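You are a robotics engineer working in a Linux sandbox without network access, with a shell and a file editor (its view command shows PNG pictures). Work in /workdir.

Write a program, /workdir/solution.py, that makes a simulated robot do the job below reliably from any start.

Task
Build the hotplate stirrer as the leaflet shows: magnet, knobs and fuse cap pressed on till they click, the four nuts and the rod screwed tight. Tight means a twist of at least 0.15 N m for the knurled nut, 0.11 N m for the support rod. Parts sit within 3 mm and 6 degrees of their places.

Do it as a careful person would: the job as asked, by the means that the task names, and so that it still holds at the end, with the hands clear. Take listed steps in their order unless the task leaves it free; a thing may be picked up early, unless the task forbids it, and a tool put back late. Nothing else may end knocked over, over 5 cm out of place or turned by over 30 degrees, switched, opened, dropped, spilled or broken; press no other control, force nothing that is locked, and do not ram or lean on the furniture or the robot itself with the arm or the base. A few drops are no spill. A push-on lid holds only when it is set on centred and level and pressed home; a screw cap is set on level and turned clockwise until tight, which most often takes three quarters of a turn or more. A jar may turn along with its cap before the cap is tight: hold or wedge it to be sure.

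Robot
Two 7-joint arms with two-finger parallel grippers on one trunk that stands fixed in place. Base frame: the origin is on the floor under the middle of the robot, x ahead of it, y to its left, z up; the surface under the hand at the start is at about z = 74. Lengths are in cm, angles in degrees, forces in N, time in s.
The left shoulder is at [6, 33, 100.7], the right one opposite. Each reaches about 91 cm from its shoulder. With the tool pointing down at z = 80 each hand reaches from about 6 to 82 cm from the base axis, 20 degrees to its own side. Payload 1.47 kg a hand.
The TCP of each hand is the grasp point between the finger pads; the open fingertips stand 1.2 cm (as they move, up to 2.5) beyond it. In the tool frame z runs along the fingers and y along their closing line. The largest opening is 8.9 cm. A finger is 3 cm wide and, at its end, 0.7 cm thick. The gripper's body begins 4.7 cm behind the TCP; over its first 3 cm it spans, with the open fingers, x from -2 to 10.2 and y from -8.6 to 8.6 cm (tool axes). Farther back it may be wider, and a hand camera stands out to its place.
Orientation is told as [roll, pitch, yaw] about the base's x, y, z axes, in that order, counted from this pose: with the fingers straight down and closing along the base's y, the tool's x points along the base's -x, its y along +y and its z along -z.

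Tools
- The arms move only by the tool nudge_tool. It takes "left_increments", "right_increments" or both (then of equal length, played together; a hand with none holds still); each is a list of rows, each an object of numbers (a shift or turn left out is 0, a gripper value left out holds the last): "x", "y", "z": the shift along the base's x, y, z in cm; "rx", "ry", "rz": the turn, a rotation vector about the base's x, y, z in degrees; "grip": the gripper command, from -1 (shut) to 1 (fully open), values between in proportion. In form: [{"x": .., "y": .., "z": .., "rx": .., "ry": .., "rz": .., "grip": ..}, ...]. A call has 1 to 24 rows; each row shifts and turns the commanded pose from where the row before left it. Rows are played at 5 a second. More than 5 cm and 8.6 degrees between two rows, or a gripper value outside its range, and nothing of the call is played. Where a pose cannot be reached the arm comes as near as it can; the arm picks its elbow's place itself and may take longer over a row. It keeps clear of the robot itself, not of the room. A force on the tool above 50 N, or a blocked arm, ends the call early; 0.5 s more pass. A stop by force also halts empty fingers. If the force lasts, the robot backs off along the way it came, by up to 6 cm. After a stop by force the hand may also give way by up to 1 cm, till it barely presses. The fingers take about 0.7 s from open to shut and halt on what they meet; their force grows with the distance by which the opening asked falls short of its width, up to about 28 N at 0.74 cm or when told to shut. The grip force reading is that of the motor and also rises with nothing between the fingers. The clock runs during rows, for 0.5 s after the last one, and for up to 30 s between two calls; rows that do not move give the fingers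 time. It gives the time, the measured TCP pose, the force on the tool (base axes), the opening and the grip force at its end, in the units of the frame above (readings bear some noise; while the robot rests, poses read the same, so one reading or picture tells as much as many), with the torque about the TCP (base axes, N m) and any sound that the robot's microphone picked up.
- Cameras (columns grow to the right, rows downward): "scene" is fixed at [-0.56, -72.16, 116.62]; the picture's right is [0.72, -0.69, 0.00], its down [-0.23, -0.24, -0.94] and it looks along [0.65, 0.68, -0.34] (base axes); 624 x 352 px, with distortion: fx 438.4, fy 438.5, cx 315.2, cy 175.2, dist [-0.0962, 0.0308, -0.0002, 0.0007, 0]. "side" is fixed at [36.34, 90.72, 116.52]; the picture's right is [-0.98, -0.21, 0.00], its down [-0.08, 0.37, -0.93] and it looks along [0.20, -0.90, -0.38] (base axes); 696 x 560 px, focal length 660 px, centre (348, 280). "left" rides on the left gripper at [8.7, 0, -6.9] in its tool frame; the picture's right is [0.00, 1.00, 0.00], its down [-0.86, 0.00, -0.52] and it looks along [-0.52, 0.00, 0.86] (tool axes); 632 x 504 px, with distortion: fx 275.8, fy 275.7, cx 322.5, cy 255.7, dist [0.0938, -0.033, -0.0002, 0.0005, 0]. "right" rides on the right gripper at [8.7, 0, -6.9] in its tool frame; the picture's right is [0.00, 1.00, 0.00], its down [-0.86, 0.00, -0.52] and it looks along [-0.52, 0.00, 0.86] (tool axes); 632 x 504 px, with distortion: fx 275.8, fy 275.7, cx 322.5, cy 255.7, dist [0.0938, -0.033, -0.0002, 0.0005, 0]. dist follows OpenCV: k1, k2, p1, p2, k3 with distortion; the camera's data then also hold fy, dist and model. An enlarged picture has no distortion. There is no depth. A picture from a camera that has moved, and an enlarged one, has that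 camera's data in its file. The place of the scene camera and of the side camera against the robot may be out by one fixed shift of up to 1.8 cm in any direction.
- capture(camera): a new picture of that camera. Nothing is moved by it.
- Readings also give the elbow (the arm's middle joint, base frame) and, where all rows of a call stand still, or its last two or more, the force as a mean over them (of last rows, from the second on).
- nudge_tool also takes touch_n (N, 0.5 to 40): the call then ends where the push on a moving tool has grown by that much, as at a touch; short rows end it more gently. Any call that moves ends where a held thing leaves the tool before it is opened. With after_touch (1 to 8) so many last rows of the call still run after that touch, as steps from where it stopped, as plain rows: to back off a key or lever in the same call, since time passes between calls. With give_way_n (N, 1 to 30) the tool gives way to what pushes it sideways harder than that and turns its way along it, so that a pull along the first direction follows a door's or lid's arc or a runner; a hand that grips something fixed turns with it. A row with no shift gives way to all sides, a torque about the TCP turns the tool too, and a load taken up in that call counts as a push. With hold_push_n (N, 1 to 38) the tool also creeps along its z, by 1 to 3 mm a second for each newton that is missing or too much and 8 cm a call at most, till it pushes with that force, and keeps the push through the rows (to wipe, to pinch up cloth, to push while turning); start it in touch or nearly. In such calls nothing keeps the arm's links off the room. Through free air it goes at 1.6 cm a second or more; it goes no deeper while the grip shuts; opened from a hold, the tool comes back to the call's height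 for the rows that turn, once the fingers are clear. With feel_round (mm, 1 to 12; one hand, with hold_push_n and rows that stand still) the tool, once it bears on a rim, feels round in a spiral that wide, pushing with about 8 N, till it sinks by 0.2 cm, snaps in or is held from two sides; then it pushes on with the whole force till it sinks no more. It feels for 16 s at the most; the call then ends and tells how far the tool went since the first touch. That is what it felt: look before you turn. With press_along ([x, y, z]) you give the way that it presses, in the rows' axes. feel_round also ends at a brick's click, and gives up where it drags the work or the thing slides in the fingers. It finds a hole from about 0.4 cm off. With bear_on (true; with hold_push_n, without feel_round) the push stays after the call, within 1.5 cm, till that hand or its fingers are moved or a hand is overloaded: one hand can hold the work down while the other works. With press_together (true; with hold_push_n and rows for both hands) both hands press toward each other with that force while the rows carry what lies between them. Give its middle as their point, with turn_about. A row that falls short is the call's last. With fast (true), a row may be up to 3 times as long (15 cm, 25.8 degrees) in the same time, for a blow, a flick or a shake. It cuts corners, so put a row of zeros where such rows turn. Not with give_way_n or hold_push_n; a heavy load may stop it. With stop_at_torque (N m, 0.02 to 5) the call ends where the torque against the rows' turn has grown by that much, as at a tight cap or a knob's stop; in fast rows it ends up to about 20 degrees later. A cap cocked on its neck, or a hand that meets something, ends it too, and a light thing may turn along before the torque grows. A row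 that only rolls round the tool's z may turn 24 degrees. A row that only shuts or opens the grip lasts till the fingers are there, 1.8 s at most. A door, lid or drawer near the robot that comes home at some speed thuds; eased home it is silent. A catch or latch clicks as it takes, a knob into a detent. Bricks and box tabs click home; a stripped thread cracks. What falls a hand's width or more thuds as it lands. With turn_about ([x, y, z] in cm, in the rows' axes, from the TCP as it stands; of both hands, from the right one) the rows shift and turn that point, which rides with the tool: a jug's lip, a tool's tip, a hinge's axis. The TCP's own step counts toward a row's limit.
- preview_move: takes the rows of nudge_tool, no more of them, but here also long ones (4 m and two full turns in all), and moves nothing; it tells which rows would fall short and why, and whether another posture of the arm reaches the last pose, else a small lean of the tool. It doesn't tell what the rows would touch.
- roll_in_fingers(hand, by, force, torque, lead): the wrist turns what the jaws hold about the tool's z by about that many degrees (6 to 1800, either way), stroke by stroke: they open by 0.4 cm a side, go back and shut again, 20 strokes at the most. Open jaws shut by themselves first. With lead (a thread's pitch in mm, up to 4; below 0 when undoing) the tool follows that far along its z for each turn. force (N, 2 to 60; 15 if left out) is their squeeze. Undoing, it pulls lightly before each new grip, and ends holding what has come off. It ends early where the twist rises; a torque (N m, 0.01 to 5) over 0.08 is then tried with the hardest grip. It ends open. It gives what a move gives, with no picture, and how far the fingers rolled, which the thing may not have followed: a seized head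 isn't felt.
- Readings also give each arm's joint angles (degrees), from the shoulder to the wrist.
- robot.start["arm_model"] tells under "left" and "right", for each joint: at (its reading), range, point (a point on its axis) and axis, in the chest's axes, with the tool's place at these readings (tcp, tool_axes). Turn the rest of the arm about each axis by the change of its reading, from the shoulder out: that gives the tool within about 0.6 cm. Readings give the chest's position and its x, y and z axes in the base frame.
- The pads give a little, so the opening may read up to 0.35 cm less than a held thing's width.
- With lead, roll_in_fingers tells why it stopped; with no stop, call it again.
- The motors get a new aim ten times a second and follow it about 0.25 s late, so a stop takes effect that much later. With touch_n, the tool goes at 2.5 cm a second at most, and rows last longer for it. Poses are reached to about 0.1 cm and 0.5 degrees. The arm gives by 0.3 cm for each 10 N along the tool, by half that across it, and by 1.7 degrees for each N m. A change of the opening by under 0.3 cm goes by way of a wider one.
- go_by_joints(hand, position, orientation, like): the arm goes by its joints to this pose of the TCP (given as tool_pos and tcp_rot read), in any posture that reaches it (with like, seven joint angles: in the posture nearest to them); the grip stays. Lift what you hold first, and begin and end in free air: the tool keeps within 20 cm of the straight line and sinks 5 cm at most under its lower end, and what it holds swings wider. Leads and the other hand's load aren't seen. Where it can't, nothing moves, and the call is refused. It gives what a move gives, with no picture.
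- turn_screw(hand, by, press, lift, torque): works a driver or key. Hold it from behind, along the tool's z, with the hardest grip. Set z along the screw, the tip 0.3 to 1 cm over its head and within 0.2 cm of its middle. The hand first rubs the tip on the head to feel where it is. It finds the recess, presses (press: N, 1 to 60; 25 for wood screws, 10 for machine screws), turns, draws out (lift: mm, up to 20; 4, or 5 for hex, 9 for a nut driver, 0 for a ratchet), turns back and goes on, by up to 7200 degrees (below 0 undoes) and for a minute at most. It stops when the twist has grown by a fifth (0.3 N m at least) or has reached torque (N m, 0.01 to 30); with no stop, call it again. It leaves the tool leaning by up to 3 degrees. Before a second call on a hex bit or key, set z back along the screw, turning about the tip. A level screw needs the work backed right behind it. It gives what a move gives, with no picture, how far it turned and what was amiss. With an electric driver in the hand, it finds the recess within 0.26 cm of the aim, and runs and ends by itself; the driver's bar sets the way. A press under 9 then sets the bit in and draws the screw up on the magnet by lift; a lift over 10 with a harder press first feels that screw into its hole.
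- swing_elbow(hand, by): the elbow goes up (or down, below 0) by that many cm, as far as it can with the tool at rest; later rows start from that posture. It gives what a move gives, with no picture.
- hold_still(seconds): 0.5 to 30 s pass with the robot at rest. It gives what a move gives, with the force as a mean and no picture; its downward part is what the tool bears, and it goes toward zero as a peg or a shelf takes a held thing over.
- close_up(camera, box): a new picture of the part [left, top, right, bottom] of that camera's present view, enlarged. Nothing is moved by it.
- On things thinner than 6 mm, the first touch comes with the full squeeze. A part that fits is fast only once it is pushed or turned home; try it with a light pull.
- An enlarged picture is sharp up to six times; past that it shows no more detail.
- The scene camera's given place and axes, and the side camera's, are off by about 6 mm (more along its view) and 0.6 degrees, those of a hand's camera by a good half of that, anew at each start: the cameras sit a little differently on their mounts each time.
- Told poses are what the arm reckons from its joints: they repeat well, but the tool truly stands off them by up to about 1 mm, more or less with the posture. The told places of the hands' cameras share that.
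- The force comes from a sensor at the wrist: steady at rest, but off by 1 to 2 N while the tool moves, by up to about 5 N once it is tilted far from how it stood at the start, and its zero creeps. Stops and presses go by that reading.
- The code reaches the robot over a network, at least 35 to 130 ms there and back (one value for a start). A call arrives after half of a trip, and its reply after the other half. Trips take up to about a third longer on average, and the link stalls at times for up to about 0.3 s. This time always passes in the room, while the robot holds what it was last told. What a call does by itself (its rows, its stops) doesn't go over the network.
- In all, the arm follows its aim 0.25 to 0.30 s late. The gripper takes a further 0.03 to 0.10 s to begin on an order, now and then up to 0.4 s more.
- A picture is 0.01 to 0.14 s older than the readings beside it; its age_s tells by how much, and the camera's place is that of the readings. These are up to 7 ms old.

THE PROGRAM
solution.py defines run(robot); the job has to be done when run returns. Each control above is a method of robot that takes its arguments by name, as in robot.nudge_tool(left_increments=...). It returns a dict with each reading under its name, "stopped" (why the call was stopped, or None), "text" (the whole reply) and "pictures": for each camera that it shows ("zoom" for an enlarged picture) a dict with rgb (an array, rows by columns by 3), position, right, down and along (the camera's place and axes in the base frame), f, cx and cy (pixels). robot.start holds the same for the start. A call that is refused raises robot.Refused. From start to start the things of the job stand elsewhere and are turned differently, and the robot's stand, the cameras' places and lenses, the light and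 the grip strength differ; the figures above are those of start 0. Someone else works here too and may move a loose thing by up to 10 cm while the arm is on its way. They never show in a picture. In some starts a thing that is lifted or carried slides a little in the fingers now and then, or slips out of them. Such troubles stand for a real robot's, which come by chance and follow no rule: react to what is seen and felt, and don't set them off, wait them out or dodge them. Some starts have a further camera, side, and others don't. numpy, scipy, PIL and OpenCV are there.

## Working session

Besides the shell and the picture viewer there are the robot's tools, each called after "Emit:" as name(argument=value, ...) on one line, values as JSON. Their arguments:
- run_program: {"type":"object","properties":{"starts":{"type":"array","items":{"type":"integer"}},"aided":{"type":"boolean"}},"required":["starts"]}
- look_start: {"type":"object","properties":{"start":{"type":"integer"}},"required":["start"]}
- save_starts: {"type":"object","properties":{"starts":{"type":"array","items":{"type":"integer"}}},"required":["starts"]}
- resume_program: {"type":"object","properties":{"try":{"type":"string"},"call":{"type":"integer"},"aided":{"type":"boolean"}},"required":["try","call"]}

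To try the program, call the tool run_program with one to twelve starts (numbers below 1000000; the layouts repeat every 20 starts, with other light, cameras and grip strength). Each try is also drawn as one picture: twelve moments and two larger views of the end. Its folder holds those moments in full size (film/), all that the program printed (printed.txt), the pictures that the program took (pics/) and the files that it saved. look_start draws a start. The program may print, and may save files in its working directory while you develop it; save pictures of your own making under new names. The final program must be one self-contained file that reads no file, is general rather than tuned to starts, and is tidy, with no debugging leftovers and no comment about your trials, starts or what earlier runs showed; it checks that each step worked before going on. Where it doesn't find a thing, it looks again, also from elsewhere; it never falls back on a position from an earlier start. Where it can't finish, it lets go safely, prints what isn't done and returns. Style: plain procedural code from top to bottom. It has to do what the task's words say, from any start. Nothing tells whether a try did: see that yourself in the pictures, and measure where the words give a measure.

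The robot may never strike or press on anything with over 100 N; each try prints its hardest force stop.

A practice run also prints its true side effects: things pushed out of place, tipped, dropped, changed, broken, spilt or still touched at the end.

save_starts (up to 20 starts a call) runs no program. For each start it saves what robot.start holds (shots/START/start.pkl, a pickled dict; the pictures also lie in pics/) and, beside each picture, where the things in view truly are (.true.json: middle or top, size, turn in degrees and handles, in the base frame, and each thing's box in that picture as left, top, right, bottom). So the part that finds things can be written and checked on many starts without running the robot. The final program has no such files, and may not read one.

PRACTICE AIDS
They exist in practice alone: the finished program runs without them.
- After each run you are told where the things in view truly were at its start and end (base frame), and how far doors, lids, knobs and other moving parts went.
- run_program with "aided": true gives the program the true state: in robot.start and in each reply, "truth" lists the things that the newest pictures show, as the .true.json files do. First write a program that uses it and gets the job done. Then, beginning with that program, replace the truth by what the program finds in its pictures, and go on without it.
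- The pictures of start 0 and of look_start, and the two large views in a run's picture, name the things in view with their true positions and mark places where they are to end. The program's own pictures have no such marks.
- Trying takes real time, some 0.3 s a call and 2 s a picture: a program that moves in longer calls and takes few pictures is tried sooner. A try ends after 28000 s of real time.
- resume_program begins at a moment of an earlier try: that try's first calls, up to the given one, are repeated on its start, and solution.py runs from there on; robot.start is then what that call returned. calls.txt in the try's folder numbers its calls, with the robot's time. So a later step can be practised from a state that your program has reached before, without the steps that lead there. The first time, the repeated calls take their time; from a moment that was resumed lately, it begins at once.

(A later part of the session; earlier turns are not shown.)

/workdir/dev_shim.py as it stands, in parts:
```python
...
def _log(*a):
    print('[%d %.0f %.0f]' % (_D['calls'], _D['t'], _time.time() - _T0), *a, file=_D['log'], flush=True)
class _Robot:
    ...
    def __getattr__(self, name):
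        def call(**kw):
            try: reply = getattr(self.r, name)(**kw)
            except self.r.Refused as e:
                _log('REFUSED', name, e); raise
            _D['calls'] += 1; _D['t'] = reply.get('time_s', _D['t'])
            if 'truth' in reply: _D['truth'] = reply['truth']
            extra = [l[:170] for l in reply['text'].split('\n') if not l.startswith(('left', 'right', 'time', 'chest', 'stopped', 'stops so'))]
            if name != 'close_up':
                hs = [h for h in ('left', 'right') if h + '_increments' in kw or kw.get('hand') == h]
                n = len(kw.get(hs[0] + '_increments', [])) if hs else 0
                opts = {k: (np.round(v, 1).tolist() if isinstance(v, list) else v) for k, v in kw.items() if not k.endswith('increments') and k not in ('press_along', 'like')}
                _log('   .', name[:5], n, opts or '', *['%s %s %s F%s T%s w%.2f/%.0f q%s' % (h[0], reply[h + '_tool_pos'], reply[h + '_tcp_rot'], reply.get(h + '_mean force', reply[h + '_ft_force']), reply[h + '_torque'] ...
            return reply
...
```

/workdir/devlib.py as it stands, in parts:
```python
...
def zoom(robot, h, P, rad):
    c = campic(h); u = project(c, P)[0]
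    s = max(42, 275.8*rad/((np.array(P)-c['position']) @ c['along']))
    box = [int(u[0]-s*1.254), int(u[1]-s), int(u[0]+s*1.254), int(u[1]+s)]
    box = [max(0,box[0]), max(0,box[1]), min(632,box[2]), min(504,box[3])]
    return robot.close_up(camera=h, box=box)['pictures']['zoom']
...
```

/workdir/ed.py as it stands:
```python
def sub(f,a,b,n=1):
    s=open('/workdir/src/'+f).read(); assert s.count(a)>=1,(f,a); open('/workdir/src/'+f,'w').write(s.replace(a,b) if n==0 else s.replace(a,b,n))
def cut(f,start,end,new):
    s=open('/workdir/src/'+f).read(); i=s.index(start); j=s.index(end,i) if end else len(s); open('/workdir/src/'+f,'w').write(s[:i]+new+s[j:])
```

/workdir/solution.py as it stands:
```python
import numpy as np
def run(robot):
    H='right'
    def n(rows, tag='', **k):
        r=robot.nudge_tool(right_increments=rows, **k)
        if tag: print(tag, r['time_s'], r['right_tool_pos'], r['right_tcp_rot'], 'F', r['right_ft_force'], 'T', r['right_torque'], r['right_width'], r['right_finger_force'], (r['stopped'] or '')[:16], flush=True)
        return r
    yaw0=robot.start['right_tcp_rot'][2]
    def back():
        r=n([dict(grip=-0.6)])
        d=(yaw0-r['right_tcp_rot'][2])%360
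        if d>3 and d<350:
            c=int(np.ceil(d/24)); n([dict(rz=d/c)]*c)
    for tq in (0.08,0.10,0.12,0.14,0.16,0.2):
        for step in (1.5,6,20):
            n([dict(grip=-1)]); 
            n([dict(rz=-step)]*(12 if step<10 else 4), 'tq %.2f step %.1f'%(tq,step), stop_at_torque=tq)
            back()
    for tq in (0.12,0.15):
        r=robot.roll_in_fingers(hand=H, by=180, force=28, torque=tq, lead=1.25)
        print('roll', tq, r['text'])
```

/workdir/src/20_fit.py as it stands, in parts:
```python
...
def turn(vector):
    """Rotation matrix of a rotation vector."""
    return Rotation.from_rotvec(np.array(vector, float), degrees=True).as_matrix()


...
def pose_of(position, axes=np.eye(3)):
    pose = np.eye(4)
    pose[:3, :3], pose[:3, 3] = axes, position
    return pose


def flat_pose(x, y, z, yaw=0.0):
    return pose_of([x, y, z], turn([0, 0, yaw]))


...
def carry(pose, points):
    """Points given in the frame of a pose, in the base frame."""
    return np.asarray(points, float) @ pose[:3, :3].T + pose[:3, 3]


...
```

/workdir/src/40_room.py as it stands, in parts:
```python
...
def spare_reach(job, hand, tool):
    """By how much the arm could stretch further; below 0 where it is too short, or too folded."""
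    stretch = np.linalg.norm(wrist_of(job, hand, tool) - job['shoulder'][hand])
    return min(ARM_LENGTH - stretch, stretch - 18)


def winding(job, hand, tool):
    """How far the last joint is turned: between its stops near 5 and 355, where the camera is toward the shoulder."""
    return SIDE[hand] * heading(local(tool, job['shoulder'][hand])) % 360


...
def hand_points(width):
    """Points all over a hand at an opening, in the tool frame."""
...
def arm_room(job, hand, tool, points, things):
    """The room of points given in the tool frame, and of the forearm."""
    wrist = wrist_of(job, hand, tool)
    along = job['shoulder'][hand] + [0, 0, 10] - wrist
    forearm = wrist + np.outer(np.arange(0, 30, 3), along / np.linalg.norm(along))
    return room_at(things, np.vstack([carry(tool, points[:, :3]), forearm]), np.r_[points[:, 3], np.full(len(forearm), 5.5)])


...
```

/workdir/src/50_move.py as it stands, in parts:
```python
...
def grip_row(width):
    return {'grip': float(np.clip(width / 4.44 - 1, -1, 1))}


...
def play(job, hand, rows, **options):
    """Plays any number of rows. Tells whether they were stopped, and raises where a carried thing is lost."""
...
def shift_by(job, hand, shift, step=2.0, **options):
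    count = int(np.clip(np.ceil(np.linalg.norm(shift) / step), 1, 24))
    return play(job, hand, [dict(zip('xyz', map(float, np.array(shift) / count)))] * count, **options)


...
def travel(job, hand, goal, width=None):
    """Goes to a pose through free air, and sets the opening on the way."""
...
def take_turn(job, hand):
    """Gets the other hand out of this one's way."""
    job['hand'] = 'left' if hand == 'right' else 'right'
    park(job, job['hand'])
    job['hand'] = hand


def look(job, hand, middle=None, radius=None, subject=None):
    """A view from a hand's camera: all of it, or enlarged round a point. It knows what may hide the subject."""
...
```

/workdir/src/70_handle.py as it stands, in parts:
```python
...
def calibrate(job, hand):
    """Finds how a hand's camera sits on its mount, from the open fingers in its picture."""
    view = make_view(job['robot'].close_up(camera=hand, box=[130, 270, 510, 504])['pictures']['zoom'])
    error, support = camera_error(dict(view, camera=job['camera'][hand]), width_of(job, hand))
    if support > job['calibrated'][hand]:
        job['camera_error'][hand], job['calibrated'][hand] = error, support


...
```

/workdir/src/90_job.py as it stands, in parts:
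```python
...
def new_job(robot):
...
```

```bash
cd /workdir; cat src/40_room*; ls runs/014_start40/pics | tail -5; ls runs/013_start40/pics | tail -22; grep -n "ON_MAT\|SYMMETRY\|REVERSIBLE" src/[23]*.py | head -20
```

```text
# ---------------------------------------------------------------- reach and room

SIDE = {'left': 1, 'right': -1}
DOWN = np.diag([-1.0, 1.0, -1.0])
ARM_LENGTH, WRIST_OFFSET, HAND_LENGTH = 64.9, 7.6, 24.7
# The gripper's body, the box on its back and its camera, in the tool frame.
HAND_BLOCKS = [(-2, 2.2, -4.6, 4.6, -7.7, -4.7), (-3, 3, -4.6, 4.6, -14, -7.7), (-5, -3, -2.5, 2.5, -11.5, -7.3),
               (3, 6, -2, 2, -10.5, -7.5), (6, 10.2, -2.3, 2.3, -10, -5.9)]


def wrist_of(job, hand, tool):
    """The middle of the wrist, which stands off the tool's axis toward the shoulder."""
    shoulder = local(tool, job['shoulder'][hand])
    return carry(tool, WRIST_OFFSET * direction(heading(shoulder)) - [0, 0, HAND_LENGTH])


def spare_reach(job, hand, tool):
    """By how much the arm could stretch further; below 0 where it is too short, or too folded."""
    stretch = np.linalg.norm(wrist_of(job, hand, tool) - job['shoulder'][hand])
    return min(ARM_LENGTH - stretch, stretch - 18)


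def winding(job, hand, tool):
    """How far the last joint is turned: between its stops near 5 and 355, where the camera is toward the shoulder."""
    return SIDE[hand] * heading(local(tool, job['shoulder'][hand])) % 360


def pointing_down(job, hand, position, wound, lean=0.0):
    """A tool pose with a given winding, leaning away from the shoulder."""
    away = heading(position - job['shoulder'][hand])
    return pose_of(position, turn(-lean * direction(away + 90)) @ turn([0, 0, away + SIDE[hand] * wound]) @ DOWN)


def surface(shape, step, margin):
    """Points on the solids of a shape, each with the margin that it needs as a fourth number."""
    ticks = lambda a, b: np.linspace(a, b, 2 + int((b - a) / step))
    points = []
    for x0, x1, y0, y1, z0, z1 in shape.get('blocks', ()):
        grid = np.stack(np.meshgrid(ticks(x0, x1), ticks(y0, y1), ticks(z0, z1)), -1).reshape(-1, 3)
        points += list(grid[((grid == [x0, y0, z0]) | (grid == [x1, y1, z1])).any(1)])
    for x, y, radius, z0, z1 in shape.get('posts', ()):
        points += [radius * direction(way) + [x, y, z] for way in range(0, 360, 30) for z in ticks(z0, z1)]
    return np.column_stack([points, np.full(len(points), margin)])


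def hand_points(width):
    """Points all over a hand at an opening, in the tool frame."""
    blocks = finger_shape(width)['blocks']
    wrist = [[0, 0, -z, 5.2] for z in range(15, 28, 2)]
    return np.vstack([surface(dict(blocks=blocks[0::4] + blocks[1::4]), 0.45, 0.07),
                      surface(dict(blocks=blocks[2::4] + blocks[3::4]), 0.9, 0.3),
                      surface(dict(blocks=HAND_BLOCKS), 1.3, 0.7), wrist])


def distance_to(shape, points):
    """How far points, given in the frame of a shape, lie outside its solids."""
    overs = [np.maximum(np.array(block[0::2]) - points, points - block[1::2]) for block in shape.get('blocks', ())]
    overs += [np.column_stack([gap(points.T, (x, y)) - radius, np.maximum(z0 - points[:, 2], points[:, 2] - z1)])
              for x, y, radius, z0, z1 in shape.get('posts', ())]
    return np.min([np.linalg.norm(np.maximum(over, 0), axis=1) + np.minimum(over.max(1), 0) for over in overs], 0)


def room_at(things, points, margins):
    """How much room each point has to the table and the things, beyond its margin; 2 cm at the most."""
    room = np.minimum(points[:, 2] - TABLE - margins, 2.0)
    for thing in things:
        shape, inner = SHAPES[thing['kind']], local(thing['pose'], points)
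        bounds = BOUNDS[thing['kind']]
        near = np.maximum(bounds[0::2] - inner, inner - bounds[1::2]).max(1) < margins + 2
        if near.any():
            room[near] = np.minimum(room[near], distance_to(shape, inner[near]) - margins[near])
    return room


def arm_room(job, hand, tool, points, things):
    """The room of points given in the tool frame, and of the forearm."""
    wrist = wrist_of(job, hand, tool)
    along = job['shoulder'][hand] + [0, 0, 10] - wrist
    forearm = wrist + np.outer(np.arange(0, 30, 3), along / np.linalg.norm(along))
    return room_at(things, np.vstack([carry(tool, points[:, :3]), forearm]), np.r_[points[:, 3], np.full(len(forearm), 5.5)])


def ground_at(job, places):
    """The height of the table or of the mats, with all that is fixed on them, under each place."""
    heights = np.full(len(places), TABLE)
    for thing in things_of(job, 'plates mat', 'parts mat', 'tray'):
        shape, (x, y, _) = SHAPES[thing['kind']], local(thing['pose'], places).T
        for x0, x1, y0, y1, _, top in shape['blocks'] + [(a - r, a + r, b - r, b + r, 0, z) for a, b, r, _, z in shape.get('posts', ())]:
            heights = np.maximum(heights, (TABLE + top) * ((x > x0) & (x < x1) & (y > y0) & (y < y1)))
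    return heights


def things_of(job, *kinds):
    return [thing for thing in job['things'] if thing['kind'] in kinds]


def all_but(job, subject):
    return [thing for thing in job['things'] if thing is not subject]
041_zoom.png
043_zoom.json
043_zoom.png
046_zoom.json
046_zoom.png
000_side.json
000_side.png
009_zoom.json
009_zoom.png
021_zoom.json
021_zoom.png
022_zoom.json
022_zoom.png
028_zoom.json
028_zoom.png
029_zoom.json
029_zoom.png
033_zoom.json
033_zoom.png
034_zoom.json
034_zoom.png
037_zoom.json
037_zoom.png
040_zoom.json
040_zoom.png
041_zoom.json
041_zoom.png
src/30_find.py:22:ON_MAT = {'top': (8.5, -8.5, 2.2), 'shield': (-8.5, 8.5, 2.2), 'heater': (8.5, 8.5, 2.2), 'rod': (-5.8, -12.5, MAT),
src/30_find.py:26:SYMMETRY = {'housing': 360, 'board': 360, 'panel': 360, 'shield': 90, 'heater': 90, 'top': 90}
src/30_find.py:27:REVERSIBLE = ('spacer', 'nut')
src/30_find.py:147:    if kind in SYMMETRY:
src/30_find.py:148:        return [turn([0, 0, yaw]) for yaw in range(0, SYMMETRY[kind], 4)]
src/30_find.py:168:    if tilt_of(pose) < (1.5 if kind in SYMMETRY else 4):
src/30_find.py:178:    return any(behind(dict(blocks=[BOUNDS[thing['kind']]]) if thing['kind'] in SYMMETRY else SHAPES[thing['kind']],
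src/30_find.py:195:    elif kind in ON_MAT:
src/30_find.py:197:        hints = [middle_of(kind, mat @ pose_of(ON_MAT[kind])) for mat in mats]
src/30_find.py:200:    return [hint for hint in hints if kind in ON_MAT or not covered(things, view, hint)]
```

```bash
cd /workdir; python3 - <<'E'
from ed import *
s=open('dev_shim.py').read()
s=s.replace("            _D['calls'] += 1;", "            if reply.get('time_s', 0) > CAP: raise KeyError('robot time cap')\n            _D['calls'] += 1;")
open('dev_shim.py','w').write(s)
E
cat > mk.sh <<'E'
#!/bin/bash
# usage: [CAP=secs] [X=extra.py] mk.sh 'python expr of steps' [resume.pkl]   (dev build)   |   mk.sh final
cd /workdir
if [ "$1" = final ]; then cat src/*.py > solution.py; else
{ cat src/*.py dev_shim.py; echo "RESUME = '$2'"; echo "CAP = ${CAP:-2300}"; echo "def pick_steps(robot, S):"; echo "    return $1"; [ -n "$X" ] && cat $X; } > solution.py; fi
python3 -m py_compile solution.py && python3 -m pyflakes solution.py 2>/dev/null; wc -l solution.py
E
cat src/30_find* | sed -n 1,60p; grep -n "def finger_shape" -A22 src/*.py; grep -n "def tip_reach" -A5 src/*.py; ls runs/018_start107/*.pkl
```

```text
# ---------------------------------------------------------------- finding things in pictures

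# The ranges of L, a and b that a colour has once the light is evened out.
COLOURS = {
    'table': ((45, -4, 8), (80, 4, 17)), 'mat': ((36, -4, -9), (62, 3, -1.5)), 'paper': ((48, -6, -1), (100, 3, 7.5)),
    'white': ((72, -6, -3), (100, 4, 10.5)), 'black': ((0, -4, -7), (32, 5, 5)), 'red': ((15, 24, 5), (70, 90, 42)),
    'blue': ((10, -10, -90), (70, 40, -24)), 'gold': ((20, -9, 19), (100, 18, 90)), 'green': ((15, -90, 7), (70, -16, 60)),
    'teal': ((3, -25, -7), (60, -4.5, 6)), 'bright': ((69, -6, 1), (100, 4, 11))}

# For each kind: its colour, how high over the table that lies, and the ranges of its patch's narrow and wide side.
PATCHES = {
    'housing': ('teal', 3.5, (13, 26), (20, 38)),
    'board': ('green', 1.2, (4, 7.5), (9, 15.5)), 'panel': ('white', 1.2, (6, 9.5), (11, 17.5)),
    'magnet': ('black', 1.1, (4.1, 5.8), (4.3, 7)),
    'red knob': ('red', 1.3, (2.2, 4), (2.7, 6)), 'blue knob': ('blue', 1.3, (2.2, 4), (2.7, 6)),
    'nut': ('gold', 0.9, (1.1, 2.9), (1.8, 4)), 'cap': ('black', 1.3, (1.7, 3.1), (1.9, 5)),
    'spacer': ('bright', 1.8, (0.8, 2.3), (1.1, 4.2))}

# Where the other things belong on their mat.
ON_MAT = {'top': (8.5, -8.5, 2.2), 'shield': (-8.5, 8.5, 2.2), 'heater': (8.5, 8.5, 2.2), 'rod': (-5.8, -12.5, MAT),
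          'fuse': (-4.0, -4.5, MAT)}

# The smallest turn about its z after which a thing is the same again; 0 for round things.
SYMMETRY = {'housing': 360, 'board': 360, 'panel': 360, 'shield': 90, 'heater': 90, 'top': 90}
REVERSIBLE = ('spacer', 'nut')

CHART = np.stack(np.meshgrid(np.arange(10, 120, 0.5), np.arange(-85, 85, 0.5), TABLE + 0.3, indexing='ij'), -1)[:, :, 0]


def tip_reach(width):
    """How far the fingertips stand beyond the TCP at an opening."""
    return np.sqrt(5.5 ** 2 - (width / 2 - 0.89) ** 2) - 2.96


def finger_shape(width):
    """Both fingers in the tool frame, with the edges that the hand's camera sees."""
    tip, lines, blocks = tip_reach(width), [], []
    for side in (-1, 1):
        y = lambda beyond: side * (width / 2 + beyond)
        lines += [(1.567, y(0.7), tip - 0.15, 1.567, y(0.7), tip - 1.0), (1.567, y(0.25), tip, 1.567, y(0.55), tip),
                  (1.1, y(0), tip + 0.12, -1.1, y(0), tip + 0.12), (-1.474, y(0), tip - 0.5, -1.474, y(0), tip - 3.4),
                  (0.76, y(1.4), tip - 1.5, 0.76, y(1.4), tip - 3.0)]
        for half, thick, start, end in ((1.55, 0.7, 3.6, 0), (0.8, 1.4, 4.5, 1.0), (1.0, 2.5, 5.5, 3.4)):
            blocks.append((-half, half, *sorted((y(0), y(thick))), tip - start, tip - end))
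        blocks.append((-1.3, 1.3, *sorted((side * 1.0, side * (4.5 + 0.4 * width))), -6.5, tip - 5.0))
    return dict(step=0.1, rough=0.02, lines=lines, blocks=blocks)


def camera_error(view, width):
    """How a hand's camera sits off its told place, from a view of the fingers given in the tool frame."""
    shape = dict(finger_shape(width), blocks=[])
    guesses = scan(view, shape, [pose_of([0, 0, z]) for z in np.arange(-1.2, 1.25, 0.1)], 1.3, 0.06)
    fits = [fit([view], shape, guess, [0.4, 0.4, 0.4, 0.3, 0.3, 0.3], 0.08) for guess in best_of(guesses, 4)]
    seen, support = max(fits, key=lambda result: result[1])
    # The pads' visible edges lie a little behind the ends of the fingers.
    true_camera = shifted(np.linalg.inv(seen) @ view['camera'], [-0.03, 0, -0.28])
    return np.linalg.inv(view['camera']) @ true_camera, support

src/30_find.py:37:def finger_shape(width):
src/30_find.py-38-    """Both fingers in the tool frame, with the edges that the hand's camera sees."""
src/30_find.py-39-    tip, lines, blocks = tip_reach(width), [], []
src/30_find.py-40-    for side in (-1, 1):
src/30_find.py-41-        y = lambda beyond: side * (width / 2 + beyond)
src/30_find.py-42-        lines += [(1.567, y(0.7), tip - 0.15, 1.567, y(0.7), tip - 1.0), (1.567, y(0.25), tip, 1.567, y(0.55), tip),
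src/30_find.py-43-                  (1.1, y(0), tip + 0.12, -1.1, y(0), tip + 0.12), (-1.474, y(0), tip - 0.5, -1.474, y(0), tip - 3.4),
src/30_find.py-44-                  (0.76, y(1.4), tip - 1.5, 0.76, y(1.4), tip - 3.0)]
src/30_find.py-45-        for half, thick, start, end in ((1.55, 0.7, 3.6, 0), (0.8, 1.4, 4.5, 1.0), (1.0, 2.5, 5.5, 3.4)):
src/30_find.py-46-            blocks.append((-half, half, *sorted((y(0), y(thick))), tip - start, tip - end))
src/30_find.py-47-        blocks.append((-1.3, 1.3, *sorted((side * 1.0, side * (4.5 + 0.4 * width))), -6.5, tip - 5.0))
src/30_find.py-48-    return dict(step=0.1, rough=0.02, lines=lines, blocks=blocks)
src/30_find.py-49-
src/30_find.py-50-
src/30_find.py-51-def camera_error(view, width):
src/30_find.py-52-    """How a hand's camera sits off its told place, from a view of the fingers given in the tool frame."""
src/30_find.py-53-    shape = dict(finger_shape(width), blocks=[])
src/30_find.py-54-    guesses = scan(view, shape, [pose_of([0, 0, z]) for z in np.arange(-1.2, 1.25, 0.1)], 1.3, 0.06)
src/30_find.py-55-    fits = [fit([view], shape, guess, [0.4, 0.4, 0.4, 0.3, 0.3, 0.3], 0.08) for guess in best_of(guesses, 4)]
src/30_find.py-56-    seen, support = max(fits, key=lambda result: result[1])
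src/30_find.py-57-    # The pads' visible edges lie a little behind the ends of the fingers.
src/30_find.py-58-    true_camera = shifted(np.linalg.inv(seen) @ view['camera'], [-0.03, 0, -0.28])
src/30_find.py-59-    return np.linalg.inv(view['camera']) @ true_camera, support
src/30_find.py:32:def tip_reach(width):
src/30_find.py-33-    """How far the fingertips stand beyond the TCP at an opening."""
src/30_find.py-34-    return np.sqrt(5.5 ** 2 - (width / 2 - 0.89) ** 2) - 2.96
src/30_find.py-35-
src/30_find.py-36-
src/30_find.py-37-def finger_shape(width):
runs/018_start107/job_000_rod.pkl
```

```bash
cd /workdir; sed -n 60,242p src/30_find.py
```

```text
def table_tint(views):
    """The table's colour in one camera, scaled to a green of 1."""
    pixels = np.concatenate([cv2.blur(view['rgb'], (5, 5))[::4, ::4].reshape(-1, 3) for view in views]).astype(float)
    warmth = (pixels[:, 0] - pixels[:, 2]) / (pixels.sum(1) + 1)
    pale = (pixels.min(1) > 60) & (warmth < 0.17)
    warm = pixels[pale & (warmth > np.percentile(warmth[pale], 85))]
    return np.median(warm / warm[:, 1:2], 0).astype(np.float32)


def sort_colours(view, tint):
    """Adds to a view the mask of each colour, and the mask of all that the hand does not cover."""
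    rows, columns = view['rgb'].shape[:2]
    grid = np.stack(np.meshgrid(np.arange(2, columns, 4), np.arange(2, rows, 4)), -1)
    ground = on_level(view, grid, TABLE).reshape(-1, 3)
    covered = behind(*view['hidden_by'][0], ground, view['camera'][:3, 3], 0.25).reshape(grid.shape[:2])
    view['open'] = cv2.resize(np.uint8(~covered), (columns, rows), interpolation=cv2.INTER_NEAREST)
    rgb = cv2.GaussianBlur(view['rgb'].astype(np.float32), (0, 0), 0.7) / tint
    ratios, green = rgb[..., ::2] / (rgb[..., 1:2] + 0.5), rgb[..., 1]
    table = (np.abs(ratios - 1).max(2) < 0.035) * (green > 60) * view['open']
    mat = (np.abs(ratios - [0.89, 1.21]).max(2) < 0.035) * (green > 45) * view['open'] * 0.1
    sums = np.dstack([green * (table + mat / 0.74) + 0.015, table + mat + 0.0001]).astype(np.float32)
    sums = cv2.resize(cv2.GaussianBlur(cv2.resize(sums, (40, 32), interpolation=cv2.INTER_AREA), (0, 0), 4), (columns, rows))
    even = rgb * (sums[..., 1] / sums[..., 0])[..., None] * np.float32([170, 160, 140]) / 255
    lab = cv2.cvtColor(np.clip(even, 0, 1), cv2.COLOR_RGB2Lab)
    view['masks'] = {name: ((lab >= low) & (lab <= high)).all(2) * view['open'] for name, (low, high) in COLOURS.items()}
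    view['warmth'] = lab[..., 2]
    view['masks']['bright'] &= lab[..., 0] > cv2.medianBlur(np.uint8(lab[..., 0]), 31) + 7


def patches_of(view, kind):
    """The middle of each patch in a view that has the colour and the size of a kind."""
    colour, height, narrow, wide = PATCHES[kind]
    size = 9 if kind == 'housing' else 3
    mask = cv2.morphologyEx(view['masks'][colour], cv2.MORPH_CLOSE, np.ones((size, size), np.uint8))
    cv2.drawContours(mask, cv2.findContours(mask, cv2.RETR_EXTERNAL, cv2.CHAIN_APPROX_NONE)[0], -1, 1, -1)
    mask = cv2.morphologyEx(mask, cv2.MORPH_OPEN, np.ones((5, 5) if narrow[0] > 1.5 else (3, 3), np.uint8))
    found = []
    for contour in cv2.findContours(mask, cv2.RETR_EXTERNAL, cv2.CHAIN_APPROX_NONE)[0]:
        points = on_level(view, contour[:, 0], TABLE + height)[:, :2].astype(np.float32)
        (x, y), (a, b), angle = cv2.minAreaRect(points)
        sized = narrow[0] < min(a, b) < narrow[1] and wide[0] < max(a, b) < wide[1]
        if sized and cv2.contourArea(points) > 0.45 * a * b and gap((x, y), view['camera'][:3, 3]) < 60:
            found.append(np.array([x, y, TABLE + height]))
    return found


def motors_in(view):
    """The middle of each place in a view that has the motor's outline, with brass in the centre."""
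    places = CHART[::12, ::12].reshape(-1, 3)
    places = places[in_picture(view, project(view, places)[0], -20) & (gap(places.T, view['camera'][:3, 3]) < 55)]
    spots = [[0, 0, 3.1]] + [1.4 * direction(way) + [0, 0, 3.0] for way in range(0, 360, 45)]
    found = []
    for pose in best_of(scan(view, SHAPES['motor'], [pose_of(place) for place in places], 3.1, 0.2), 10):
        warmth = sample(cv2.blur(view['warmth'], (3, 3)), project(view, carry(pose, spots))[0][None])[0]
        if warmth[0] > np.median(warmth[1:]) + 3 and np.median(warmth[1:]) < 4:
            found.append(middle_of('motor', pose))
    return found


def chart_of(views):
    """For table, mat and paper: in what share of the views each cell of the chart has that colour."""
    sums = 0
    for view in views:
        pixels = project(view, CHART)[0]
        layers = np.dstack([view['masks'][name] for name in ('table', 'mat', 'paper')] + [view['open']])
        sums = sums + sample(layers.astype(np.float32), pixels) * in_picture(view, pixels)[..., None]
    return dict(zip(('table', 'mat', 'paper'), np.moveaxis(sums[..., :3] / np.maximum(sums[..., 3:], 0.5), 2, 0)))


def best_rectangle(chart, colour, depth, width, allowed):
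    """The pose at which a rectangle of a colour stands out best from the table, and how well (0 to 1)."""
    best = (None, 0.0)
    for yaw in range(-20, 21, 2):
        cells = local(flat_pose(0, 0, 0, yaw), np.stack(np.meshgrid(*[np.arange(-26, 26.1, 0.5)] * 2, 0, indexing='ij'), -1))
        outside = (np.abs(cells[:, :, 0, :2]) - [depth / 2, width / 2]).max(2)
        kernel = -np.sign(outside) * (np.abs(outside) < 2)
        scores = cv2.filter2D(chart[colour] - chart['table'], -1, kernel / np.abs(kernel).sum(), borderType=cv2.BORDER_CONSTANT)
        cell = np.unravel_index((scores * allowed).argmax(), scores.shape)
        if scores[cell] > best[1]:
            best = (flat_pose(*CHART[cell][:2], TABLE, yaw), scores[cell])
    return best


def stances(kind):
    """The ways in which a loose thing may be turned."""
    if kind in SYMMETRY:
        return [turn([0, 0, yaw]) for yaw in range(0, SYMMETRY[kind], 4)]
    steepest = 0 if kind in ('fuse', 'rod') else 36 if kind in ('motor', 'magnet') else 90
    return [turn([0, 0, way]) @ turn([0, tilt, 0]) for tilt in range(0, steepest + 1, 18)
            for way in np.linspace(0, 360, max(1, int(20 * np.sin(np.radians(tilt)))), endpoint=False)]


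def measure(views, kind, middle, span, ways=None):
    """The pose of a thing whose middle lies within a span of the given point, and the share of its edges found."""
    shape = SHAPES[kind]
    step = max(0.6 * shape['step'], span / 15)
    guesses = [centred(kind, middle, axes) for axes in ways or stances(kind)]
    guesses = best_of(scan_together(views, shape, guesses, span, step), 4)
    stands = kind in ('housing', 'fuse', 'rod')
    if not stands:
        tips = [np.eye(3)] + [turn(7 * direction(way)) for way in range(0, 360, 60)]
        guesses = [centred(kind, middle_of(kind, guess), tip @ guess[:3, :3]) for guess in guesses for tip in tips]
        guesses = best_of(scan_together(views, shape, guesses, 0.8, max(0.08, 0.5 * shape['step'])), 4)
    slack = [0.7, 0.7, 0.7, 0.2, 0.2, 4] if stands else [0.7, 0.7, 0.7, 10, 10, 10]
    fits = [fit(views, shape, guess, slack, 1.3 * step) for guess in guesses]
    pose, support = max(fits, key=lambda result: result[1])
    if tilt_of(pose) < (1.5 if kind in SYMMETRY else 4):
        level = centred(kind, middle_of(kind, pose), turn([0, 0, heading(pose[:3, 0])]))
        pose, support = fit(views, shape, level, [0.2, 0.2, 0.2, 0.01, 0.01, 2], 0.1)
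    return pose, support


def covered(things, view, point, margin=0.15):
    """Whether a known thing other than a mat stands at a point, or in front of it."""
    eye = view['camera'][:3, 3]
    beyond = point + (point - eye) * 0.9 / np.linalg.norm(point - eye)
    return any(behind(dict(blocks=[BOUNDS[thing['kind']]]) if thing['kind'] in SYMMETRY else SHAPES[thing['kind']],
                      thing['pose'], [beyond], eye, margin)[0] for thing in things if not thing['kind'].endswith('mat'))


def showing(views, point, count):
    """The few views that show a point largest."""
    def size(view):
        pixel, scale = project(view, point)
        shown = in_picture(view, pixel, 2 * scale) and view['open'][int(pixel[1]), int(pixel[0])]
        return -scale * shown
    return [view for view in sorted(views, key=size)[:count] if size(view) < 0]


def hints_of(view, kind, things):
    """The points in a view at which the middle of a thing of a kind may lie."""
    if kind in PATCHES:
        hints = patches_of(view, kind)
    elif kind in ON_MAT:
        mats = [thing['pose'] for thing in things if thing['kind'] == 'plates mat']
        hints = [middle_of(kind, mat @ pose_of(ON_MAT[kind])) for mat in mats]
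    else:
        hints = motors_in(view)
    return [hint for hint in hints if kind in ON_MAT or not covered(things, view, hint)]


def sightings(views, kind, things):
    """The poses at which things of a kind seem to be, apart from the known things; the likeliest first."""
    radius = BOUNDS[kind][1]
    groups = []
    for view in views:
        for hint in hints_of(view, kind, things):
            group = next((group for group in groups if gap(group[0][1], hint) < radius + 0.8), None)
            if group is None:
                groups.append(group := [])
            group.append((project(view, hint)[1] ** 2, hint))
    results = []
    for group in groups:
        weights, hints = zip(*group)
        middle = np.average(hints, 0, weights)
        seen_in = showing(views, middle, 3)
        if not seen_in:
            continue
        if radius > 2 or kind == 'rod':
            pose, merit = measure(seen_in, kind, middle, 3.0 if kind == 'housing' else 1.5)
        else:
            pose = centred(kind, middle, np.eye(3))
            merit = min(1.0, sum(weights) / sum(project(view, middle)[1] ** 2 for view in seen_in)) + 0.01 * len(hints)
        if merit > 0.3 and pose[2, 3] > TABLE - 1.2:
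            results.append((merit, pose))
    return sorted(results, key=lambda result: -result[0])


def find_furniture(views, chart):
    """The mats, the trays and the leaflet, as far as the views show them."""
    x, y = CHART[..., 0], CHART[..., 1]
    things = []
    for kind, colour, depth, width, allowed in (
            ('plates mat', 'mat', 33, 33, (x > 35) & (y > 5)), ('parts mat', 'mat', 33, 33, (x > 35) & (y < -5)),
            ('tray', 'mat', 42.6, 14, (x > 55) & (y > 35)), ('tray', 'mat', 42.6, 14, (x > 55) & (y < -35)),
            ('leaflet', 'paper', 12, 42, (x > 60) & (x < 104) & (np.abs(y) < 25))):
        pose, contrast = best_rectangle(chart, colour, depth, width, allowed)
        if contrast > 0.25:
            pose = pose @ pose_of([-depth / 2 if kind == 'leaflet' else 0, 0, 0])
            things.append(dict(kind=kind, pose=fit(views, SHAPES[kind], pose, [1.5, 1.5, 0.01, 0.01, 0.01, 3], 1.0)[0]))
    return things
```

```bash
cd /workdir; cat > tmp/x1.py <<'E'
def _run(robot):
    job = new_job(robot)
    housing = dict(kind='housing', pose=flat_pose(55.2, -11.0, 74, 3))
    rod = dict(kind='rod', pose=housing['pose'] @ pose_of([11.31, 5, 5.9]))
    job['things'] = [housing, rod]
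    job['hand'] = 'right'
    shift_by(job, 'right', [0, 0, 7]); take_turn(job, 'left')
    play(job, 'left', [grip_row(8.88)]); calibrate(job, 'left')
    collar = carry(rod['pose'], [0, 0, 1.7])
    for lean, az in ((70, 120), (45, 110)):
        for flip in (0, 180):
            axes = turn([0, 0, az]) @ turn([0, lean, 0]) @ turn([0, 0, flip]) @ DOWN
            tool = pose_of(collar, axes) @ pose_of([0, 0, -8])
            _log(lean, az, flip, spare_reach(job, 'left', tool), winding(job, 'left', tool), arm_room(job, 'left', tool, hand_points(8.88), job['things']).min())
            if (lean > 55) == (carry(tool, [1, 0, 0])[2] > tool[2, 3]):
                travel(job, 'left', tool)
                look(job, 'left', collar, 2.5, rod)
                look(job, 'left')
E
X=tmp/x1.py ./mk.sh "S[19:]" /workdir/runs/018_start107/job_000_rod.pkl
```

```text
1774 solution.py
```

Emit:
resume_program(try="018_start107", call=173)

```text
start 107: the program ran to its end; ended at 411 s after 16 calls; force stops 0; side effects: none; picture: runs/020_start107/film.png
truly, at the start (base frame, cm): hotplate housing middle [67.1, -7.4, 78.7], turned -89.0 degrees; stirrer motor middle [76.5, -24.5, 76.6], turned -90.0 degrees; circuit board middle [67.1, -51.0, 76.9], turned 93.0 degrees; control panel middle [83.4, -45.6, 75.2], turned 68.0 degrees; fuse middle [58.8, 15.8, 76.2], turned -88.0 degrees; heat shield middle [53.9, 28.7, 76.7], turned -88.0 degrees; ceramic spacer middle [51.7, -21.6, 75.6], turned 19.0 degrees; ceramic spacer middle [83.4, -32.2, 74.7], turned 94.0 degrees; ceramic spacer middle [78.3, -32.3, 75.6], turned 72.0 degrees; ceramic spacer middle [56.1, -18.6, 75.0], turned 140.0 degrees; heater plate middle [70.9, 29.2, 76.9], turned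 -88.0 degrees; white top plate middle [71.4, 12.2, 77.4], turned -88.0 degrees; ring magnet middle [71.8, -30.9, 75.1], turned -7.0 degrees; red knob middle [47.9, -43.9, 75.3], turned 91.0 degrees; blue knob middle [59.0, -50.2, 75.5], turned 131.0 degrees; fuse cap middle [50.3, -12.5, 75.0], turned -45.0 degrees
truly, at the end (base frame, cm): hotplate housing middle [55.2, -11.0, 78.7], turned -87.0 degrees; stirrer motor middle [76.5, -24.5, 76.6], turned -90.0 degrees; circuit board middle [67.1, -51.0, 76.9], turned 93.0 degrees; control panel middle [83.4, -45.6, 75.2], turned 68.0 degrees; fuse middle [58.8, 15.8, 76.2], turned -88.0 degrees; heat shield middle [53.9, 28.7, 76.7], turned -88.0 degrees; ceramic spacer middle [51.7, -21.6, 75.6], turned 19.0 degrees; ceramic spacer middle [83.4, -32.2, 74.7], turned 94.0 degrees; ceramic spacer middle [78.3, -32.3, 75.6], turned 72.0 degrees; ceramic spacer middle [56.0, -32.0, 75.6], turned 138.0 degrees; heater plate middle [70.9, 29.2, 76.9], turned -88.0 degrees; white top plate middle [71.4, 12.2, 77.4], turned -88.0 degrees; ring magnet middle [71.8, -30.9, 75.1], turned -7.0 degrees; red knob middle [47.9, -43.9, 75.3], turned 91.0 degrees; blue knob middle [59.0, -50.2, 75.5], turned 131.0 degrees; fuse cap middle [55.9, -25.9, 75.6], turned -57.0 degrees
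robot time 411, real 48, cpu 1, calls 16
```

```bash
cd /workdir; cut -c1-200 runs/020_start107/trace.txt; ls runs/020_start107/pics | tail -12; python3 - <<'E'
import cv2, numpy as np, glob
fs=sorted(glob.glob('runs/020_start107/pics/*zoom.png'))[-4:]
ims=[cv2.resize(cv2.imread(f),(560,446)) for f in fs]
cv2.imwrite('tmp/m.png', np.vstack([np.hstack(ims[:2]),np.hstack(ims[2:])]))
E
```

```text
[1 379 5]    . nudge 4  r [66.3, -5.53, 103.57] [0.0, 0.1, 9.6] F[0.3, 0.2, -0.1] T[-0.03, 0.04, 0.0] w1.67/0 q[21, 56, 19, 21, -16, 104, -162]  
[2 384 11]    . nudge 20  r [56.74, -56.68, 106.54] [0.3, 0.1, -55.2] F[0.3, 0.4, -0.1] T[-0.06, 0.04, 0.0] w1.67/0 q[-26, 17, 0, 80, 0, 84, -150]  
[3 385 12]    . nudge 2  r [56.78, -56.65, 103.94] [-0.2, 0.0, -54.7] F[0.4, 0.2, 0.1] T[-0.04, 0.06, 0.0] w1.67/0 q[-25, 16, 1, 84, 0, 79, -150]  
[4 386 13]    . nudge 1  l [56.83, 56.76, 104.06] [0.0, 0.2, 104.8] F[0.38, 0.19, 0.47] T[-0.02, 0.09, 0.01] w8.88/0 q[6, 20, -39, 83, 13, 81, -108]  
[5 386 15] 70 120 0 22.83672504186469 96.44854930047389 2.0
[6 391 22]    . nudge 21  l [62.47, 1.14, 84.25] [-0.1, 69.9, 119.9] F[-0.2, -1.6, -0.8] T[0.0, -0.06, 0.18] w8.88/0 q[25, 32, -6, 114, 125, 49, -149]  
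[6 391 22] ease left
[7 394 25]    . nudge 9  l [62.36, 1.17, 109.01] [-0.1, 69.8, 119.9] F[0.3, -1.8, -1.3] T[-0.06, -0.08, 0.14] w8.88/0 q[27, 6, -5, 112, 95, 36, -110]  
[8 397 28]    . go_by 0 {'hand': 'left', 'position': [54.8, 5.5, 109.0], 'orientation': [0.0, 0.0, 67.0]} l [54.75, 5.43, 108.96] [0.0, -0.1, 66.9] F[0.5, 0.6, 0.5] T[-0.09, 0.07, 0.02] w8.88/0 q[31, 
[9 400 32]    . nudge 13  l [62.47, 1.19, 84.39] [-0.2, 70.0, 119.8] F[0.1, -1.9, -1.0] T[-0.03, -0.06, 0.17] w8.88/0 q[7, 32, 14, 113, 122, 41, -154]  
[11 400 34] 70 120 180 22.836725041864682 276.44854930047387 2.0
[11 400 34] 45 110 0 16.773804663156582 121.45674055226759 1.4162950903902283
[11 400 34] 45 110 180 16.773804663156582 301.45674055226755 2.0
[11 400 34] ease left
[12 403 37]    . nudge 9  l [62.4, 1.15, 108.97] [-0.3, 69.8, 119.7] F[-0.3, -1.6, -1.0] T[-0.03, -0.08, 0.18] w8.88/0 q[8, 6, 16, 112, 94, 34, -111]  
[13 408 43]    . go_by 0 {'hand': 'left', 'position': [54.7, 5.4, 109.0], 'orientation': [0.0, 0.0, -88.1]} l [54.65, 5.29, 109.03] [0.2, 0.1, -88.2] F[0.0, 0.4, 0.5] T[-0.05, 0.0, 0.0] w8.88/0 q[31, 
[14 411 46]    . nudge 10  l [64.34, 0.01, 87.18] [-0.1, -45.0, -69.8] F[0.1, -0.6, 0.5] T[0.11, 0.05, 0.06] w8.88/0 q[12, 32, 14, 102, 62, 28, 81]  
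212_zoom.json
212_zoom.png
218_zoom.json
218_zoom.png
219_zoom.json
219_zoom.png
223_zoom.json
223_zoom.png
224_zoom.json
224_zoom.png
```

View /workdir/tmp/m.png

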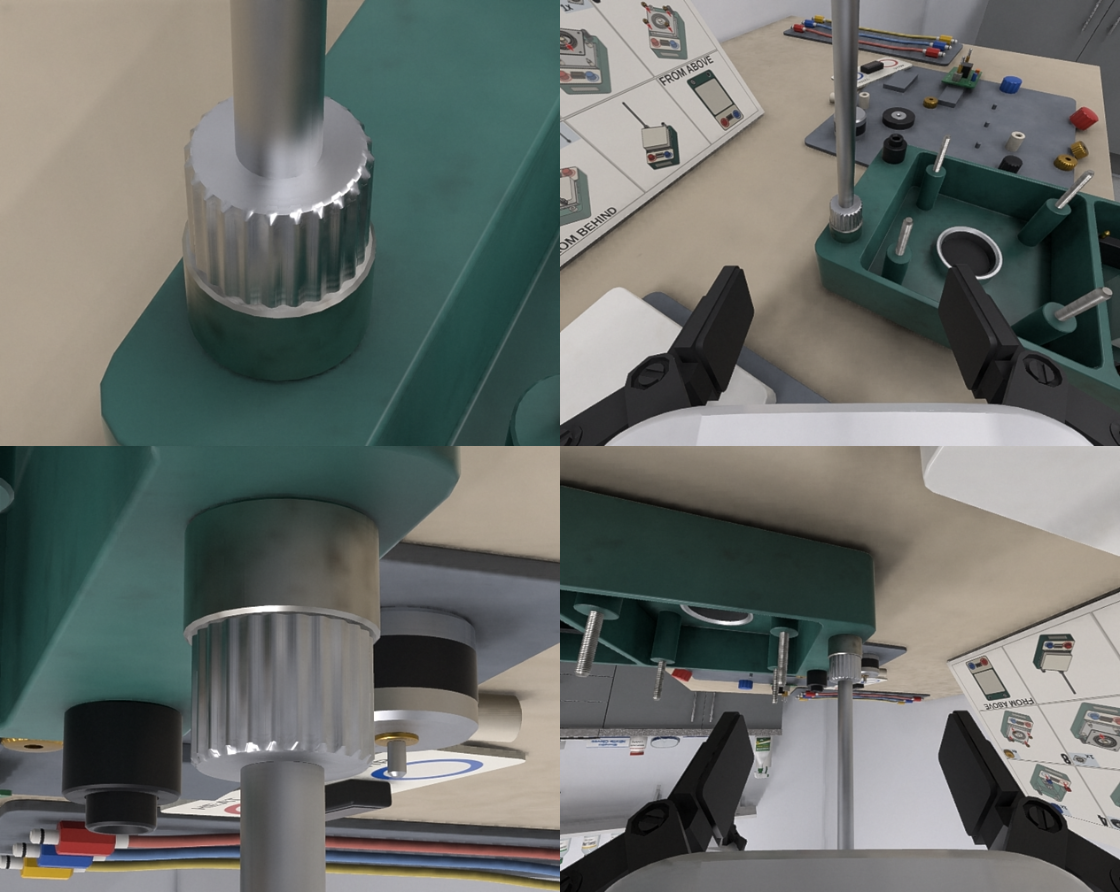

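```bash
cd /workdir; cat fitlib.py; sed -n 1,130p src/20_fit.py
```

```text
import pickle, numpy as np, cv2, glob
src=''.join(open(f).read() for f in sorted(glob.glob('/workdir/src/*.py')))
exec(src)
np.set_printoptions(precision=2,suppress=True,linewidth=200)
def load(path):
    d=pickle.load(open(path,'rb'))
    for v in d['views']:
        v['rgb']=cv2.imdecode(v['png'],1)
        lab=cv2.cvtColor(v['rgb'].astype(np.float32)/255,cv2.COLOR_RGB2Lab)*np.float32([1,1.3,1.3]); v['lab']=cv2.GaussianBlur(lab,(0,0),1.0)
    return d
def draw(view,shape,pose,size=None):
    im=(255*(view['rgb']/255.)**.7).astype(np.uint8)
    P,N,_=visible_edges(view,shape,pose)
    if len(P)>=3:
        off,cl=nearest_edges(view,P,N,shape['rough']); px,sc=project(view,P)
        for p,o,c,s in zip(px,off,cl,sc):
            cv2.circle(im,tuple(int(v) for v in np.round(p*8)),9,(0,255,0) if c>.5 and abs(o)<1.3*max(shape['rough'],.8/s) else (255,0,255),-1,cv2.LINE_AA,3)
    return im if size is None else cv2.resize(im,size,interpolation=cv2.INTER_AREA)
def save(name,ims): cv2.imwrite('/workdir/tmp/'+name,np.hstack(ims)[...,::-1])

# ---------------------------------------------------------------- poses

def turn(vector):
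    """Rotation matrix of a rotation vector."""
    return Rotation.from_rotvec(np.array(vector, float), degrees=True).as_matrix()


def turn_vector(matrix):
    return Rotation.from_matrix(matrix).as_rotvec(degrees=True)


def pose_of(position, axes=np.eye(3)):
    pose = np.eye(4)
    pose[:3, :3], pose[:3, 3] = axes, position
    return pose


def flat_pose(x, y, z, yaw=0.0):
    return pose_of([x, y, z], turn([0, 0, yaw]))


def shifted(pose, shift):
    return pose_of(pose[:3, 3] + shift, pose[:3, :3])


def carry(pose, points):
    """Points given in the frame of a pose, in the base frame."""
    return np.asarray(points, float) @ pose[:3, :3].T + pose[:3, 3]


def local(pose, points):
    """Points of the base frame, in the frame of a pose."""
    return (np.asarray(points, float) - pose[:3, 3]) @ pose[:3, :3]


def heading(vector):
    return np.degrees(np.arctan2(vector[1], vector[0]))


def direction(angle):
    return np.array([np.cos(np.radians(angle)), np.sin(np.radians(angle)), 0.0])


def tilt_of(pose):
    return np.degrees(np.arccos(np.clip(pose[2, 2], -1, 1)))


def wrapped(angle, period=360.0):
    return (angle + period / 2) % period - period / 2


def gap(a, b):
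    """Distance of two points, seen from above."""
    return np.hypot(a[0] - b[0], a[1] - b[1])


def middle_of(kind, pose):
    return carry(pose, [0, 0, BOUNDS[kind][5] / 2])


def centred(kind, middle, axes):
    """The pose of a thing with these axes whose middle is at the given point."""
    return pose_of(middle - axes[:, 2] * BOUNDS[kind][5] / 2, axes)


def upright_along(axis):
    """Axes with z along the given one and y level."""
    return turn([0, 0, heading(axis)]) @ turn([0, np.degrees(np.arccos(np.clip(axis[2], -1, 1))), 0])


# ---------------------------------------------------------------- fitting shapes to pictures

def make_view(picture, mount_error=np.eye(4)):
    """A picture with its camera's pose, corrected by how the camera really sits."""
    told = pose_of(picture['position'], np.column_stack([picture['right'], picture['down'], picture['along']]))
    told[:3, :3] = Rotation.from_matrix(told[:3, :3]).as_matrix()
    rgb = np.asarray(picture['rgb'], np.uint8)
    lab = cv2.cvtColor(rgb.astype(np.float32) / 255, cv2.COLOR_RGB2Lab) * np.float32([1, 1.3, 1.3])
    return dict(camera=told @ mount_error, f=picture['f'], centre=np.array([picture['cx'], picture['cy']]),
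                rgb=rgb, lab=cv2.GaussianBlur(lab, (0, 0), 1.0), hidden_by=[])


def project(view, points):
    """Pixels of points, and the pixels that a cm spans there."""
    seen = local(view['camera'], points)
    scale = view['f'] / np.maximum(seen[..., 2], 1.0)
    return seen[..., :2] * scale[..., None] + view['centre'], scale


def on_level(view, pixels, z):
    """Where the rays through pixels meet the level z."""
    flat = (np.asarray(pixels, float) - view['centre']) / view['f']
    rays = np.concatenate([flat, np.ones_like(flat[..., :1])], -1) @ view['camera'][:3, :3].T
    eye = view['camera'][:3, 3]
    return eye + rays * ((z - eye[2]) / np.minimum(rays[..., 2:], -1e-3))


def sample(image, pixels):
    """Image values at a two-dimensional array of pixels."""
    return cv2.remap(image, pixels.astype(np.float32), None, cv2.INTER_LINEAR, borderMode=cv2.BORDER_REPLICATE)


def in_picture(view, pixels, border=3):
    rows, columns = view['rgb'].shape[:2]
    return ((pixels > border) & (pixels < [columns - 1 - border, rows - 1 - border])).all(-1)


def behind(shape, pose, points, eye, margin):
    """Which points the solids of a shape, grown by a margin, hide from the eye."""
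    start = local(pose, points)
    ray = local(pose, eye) - start + 1e-9
    length = np.linalg.norm(ray, axis=1)
    hidden = np.zeros(len(start), bool)
    for x0, x1, y0, y1, z0, z1 in shape.get('blocks', ()):
        a = (np.array([x0, y0, z0]) - margin - start) / ray
        b = (np.array([x1, y1, z1]) + margin - start) / ray
        enter = np.maximum(np.minimum(a, b).max(1), 0.3 / length)
        hidden |= enter < np.minimum(np.maximum(a, b).min(1), 1)
    for x, y, radius, z0, z1 in shape.get('posts', ()):
        off = start[:, :2] - [x, y]
        square = (ray[:, :2] ** 2).sum(1)
        middle = -(off * ray[:, :2]).sum(1) / square
        half = np.sqrt(np.maximum(middle ** 2 - ((off ** 2).sum(1) - (radius + margin) ** 2) / square, 0))
        a, b = (z0 - margin - start[:, 2]) / ray[:, 2], (z1 + margin - start[:, 2]) / ray[:, 2]
        enter = np.maximum(np.maximum(middle - half, np.minimum(a, b)), 0.3 / length)
        hidden |= enter < np.minimum(np.minimum(middle + half, np.maximum(a, b)), 1)
    return hidden
```

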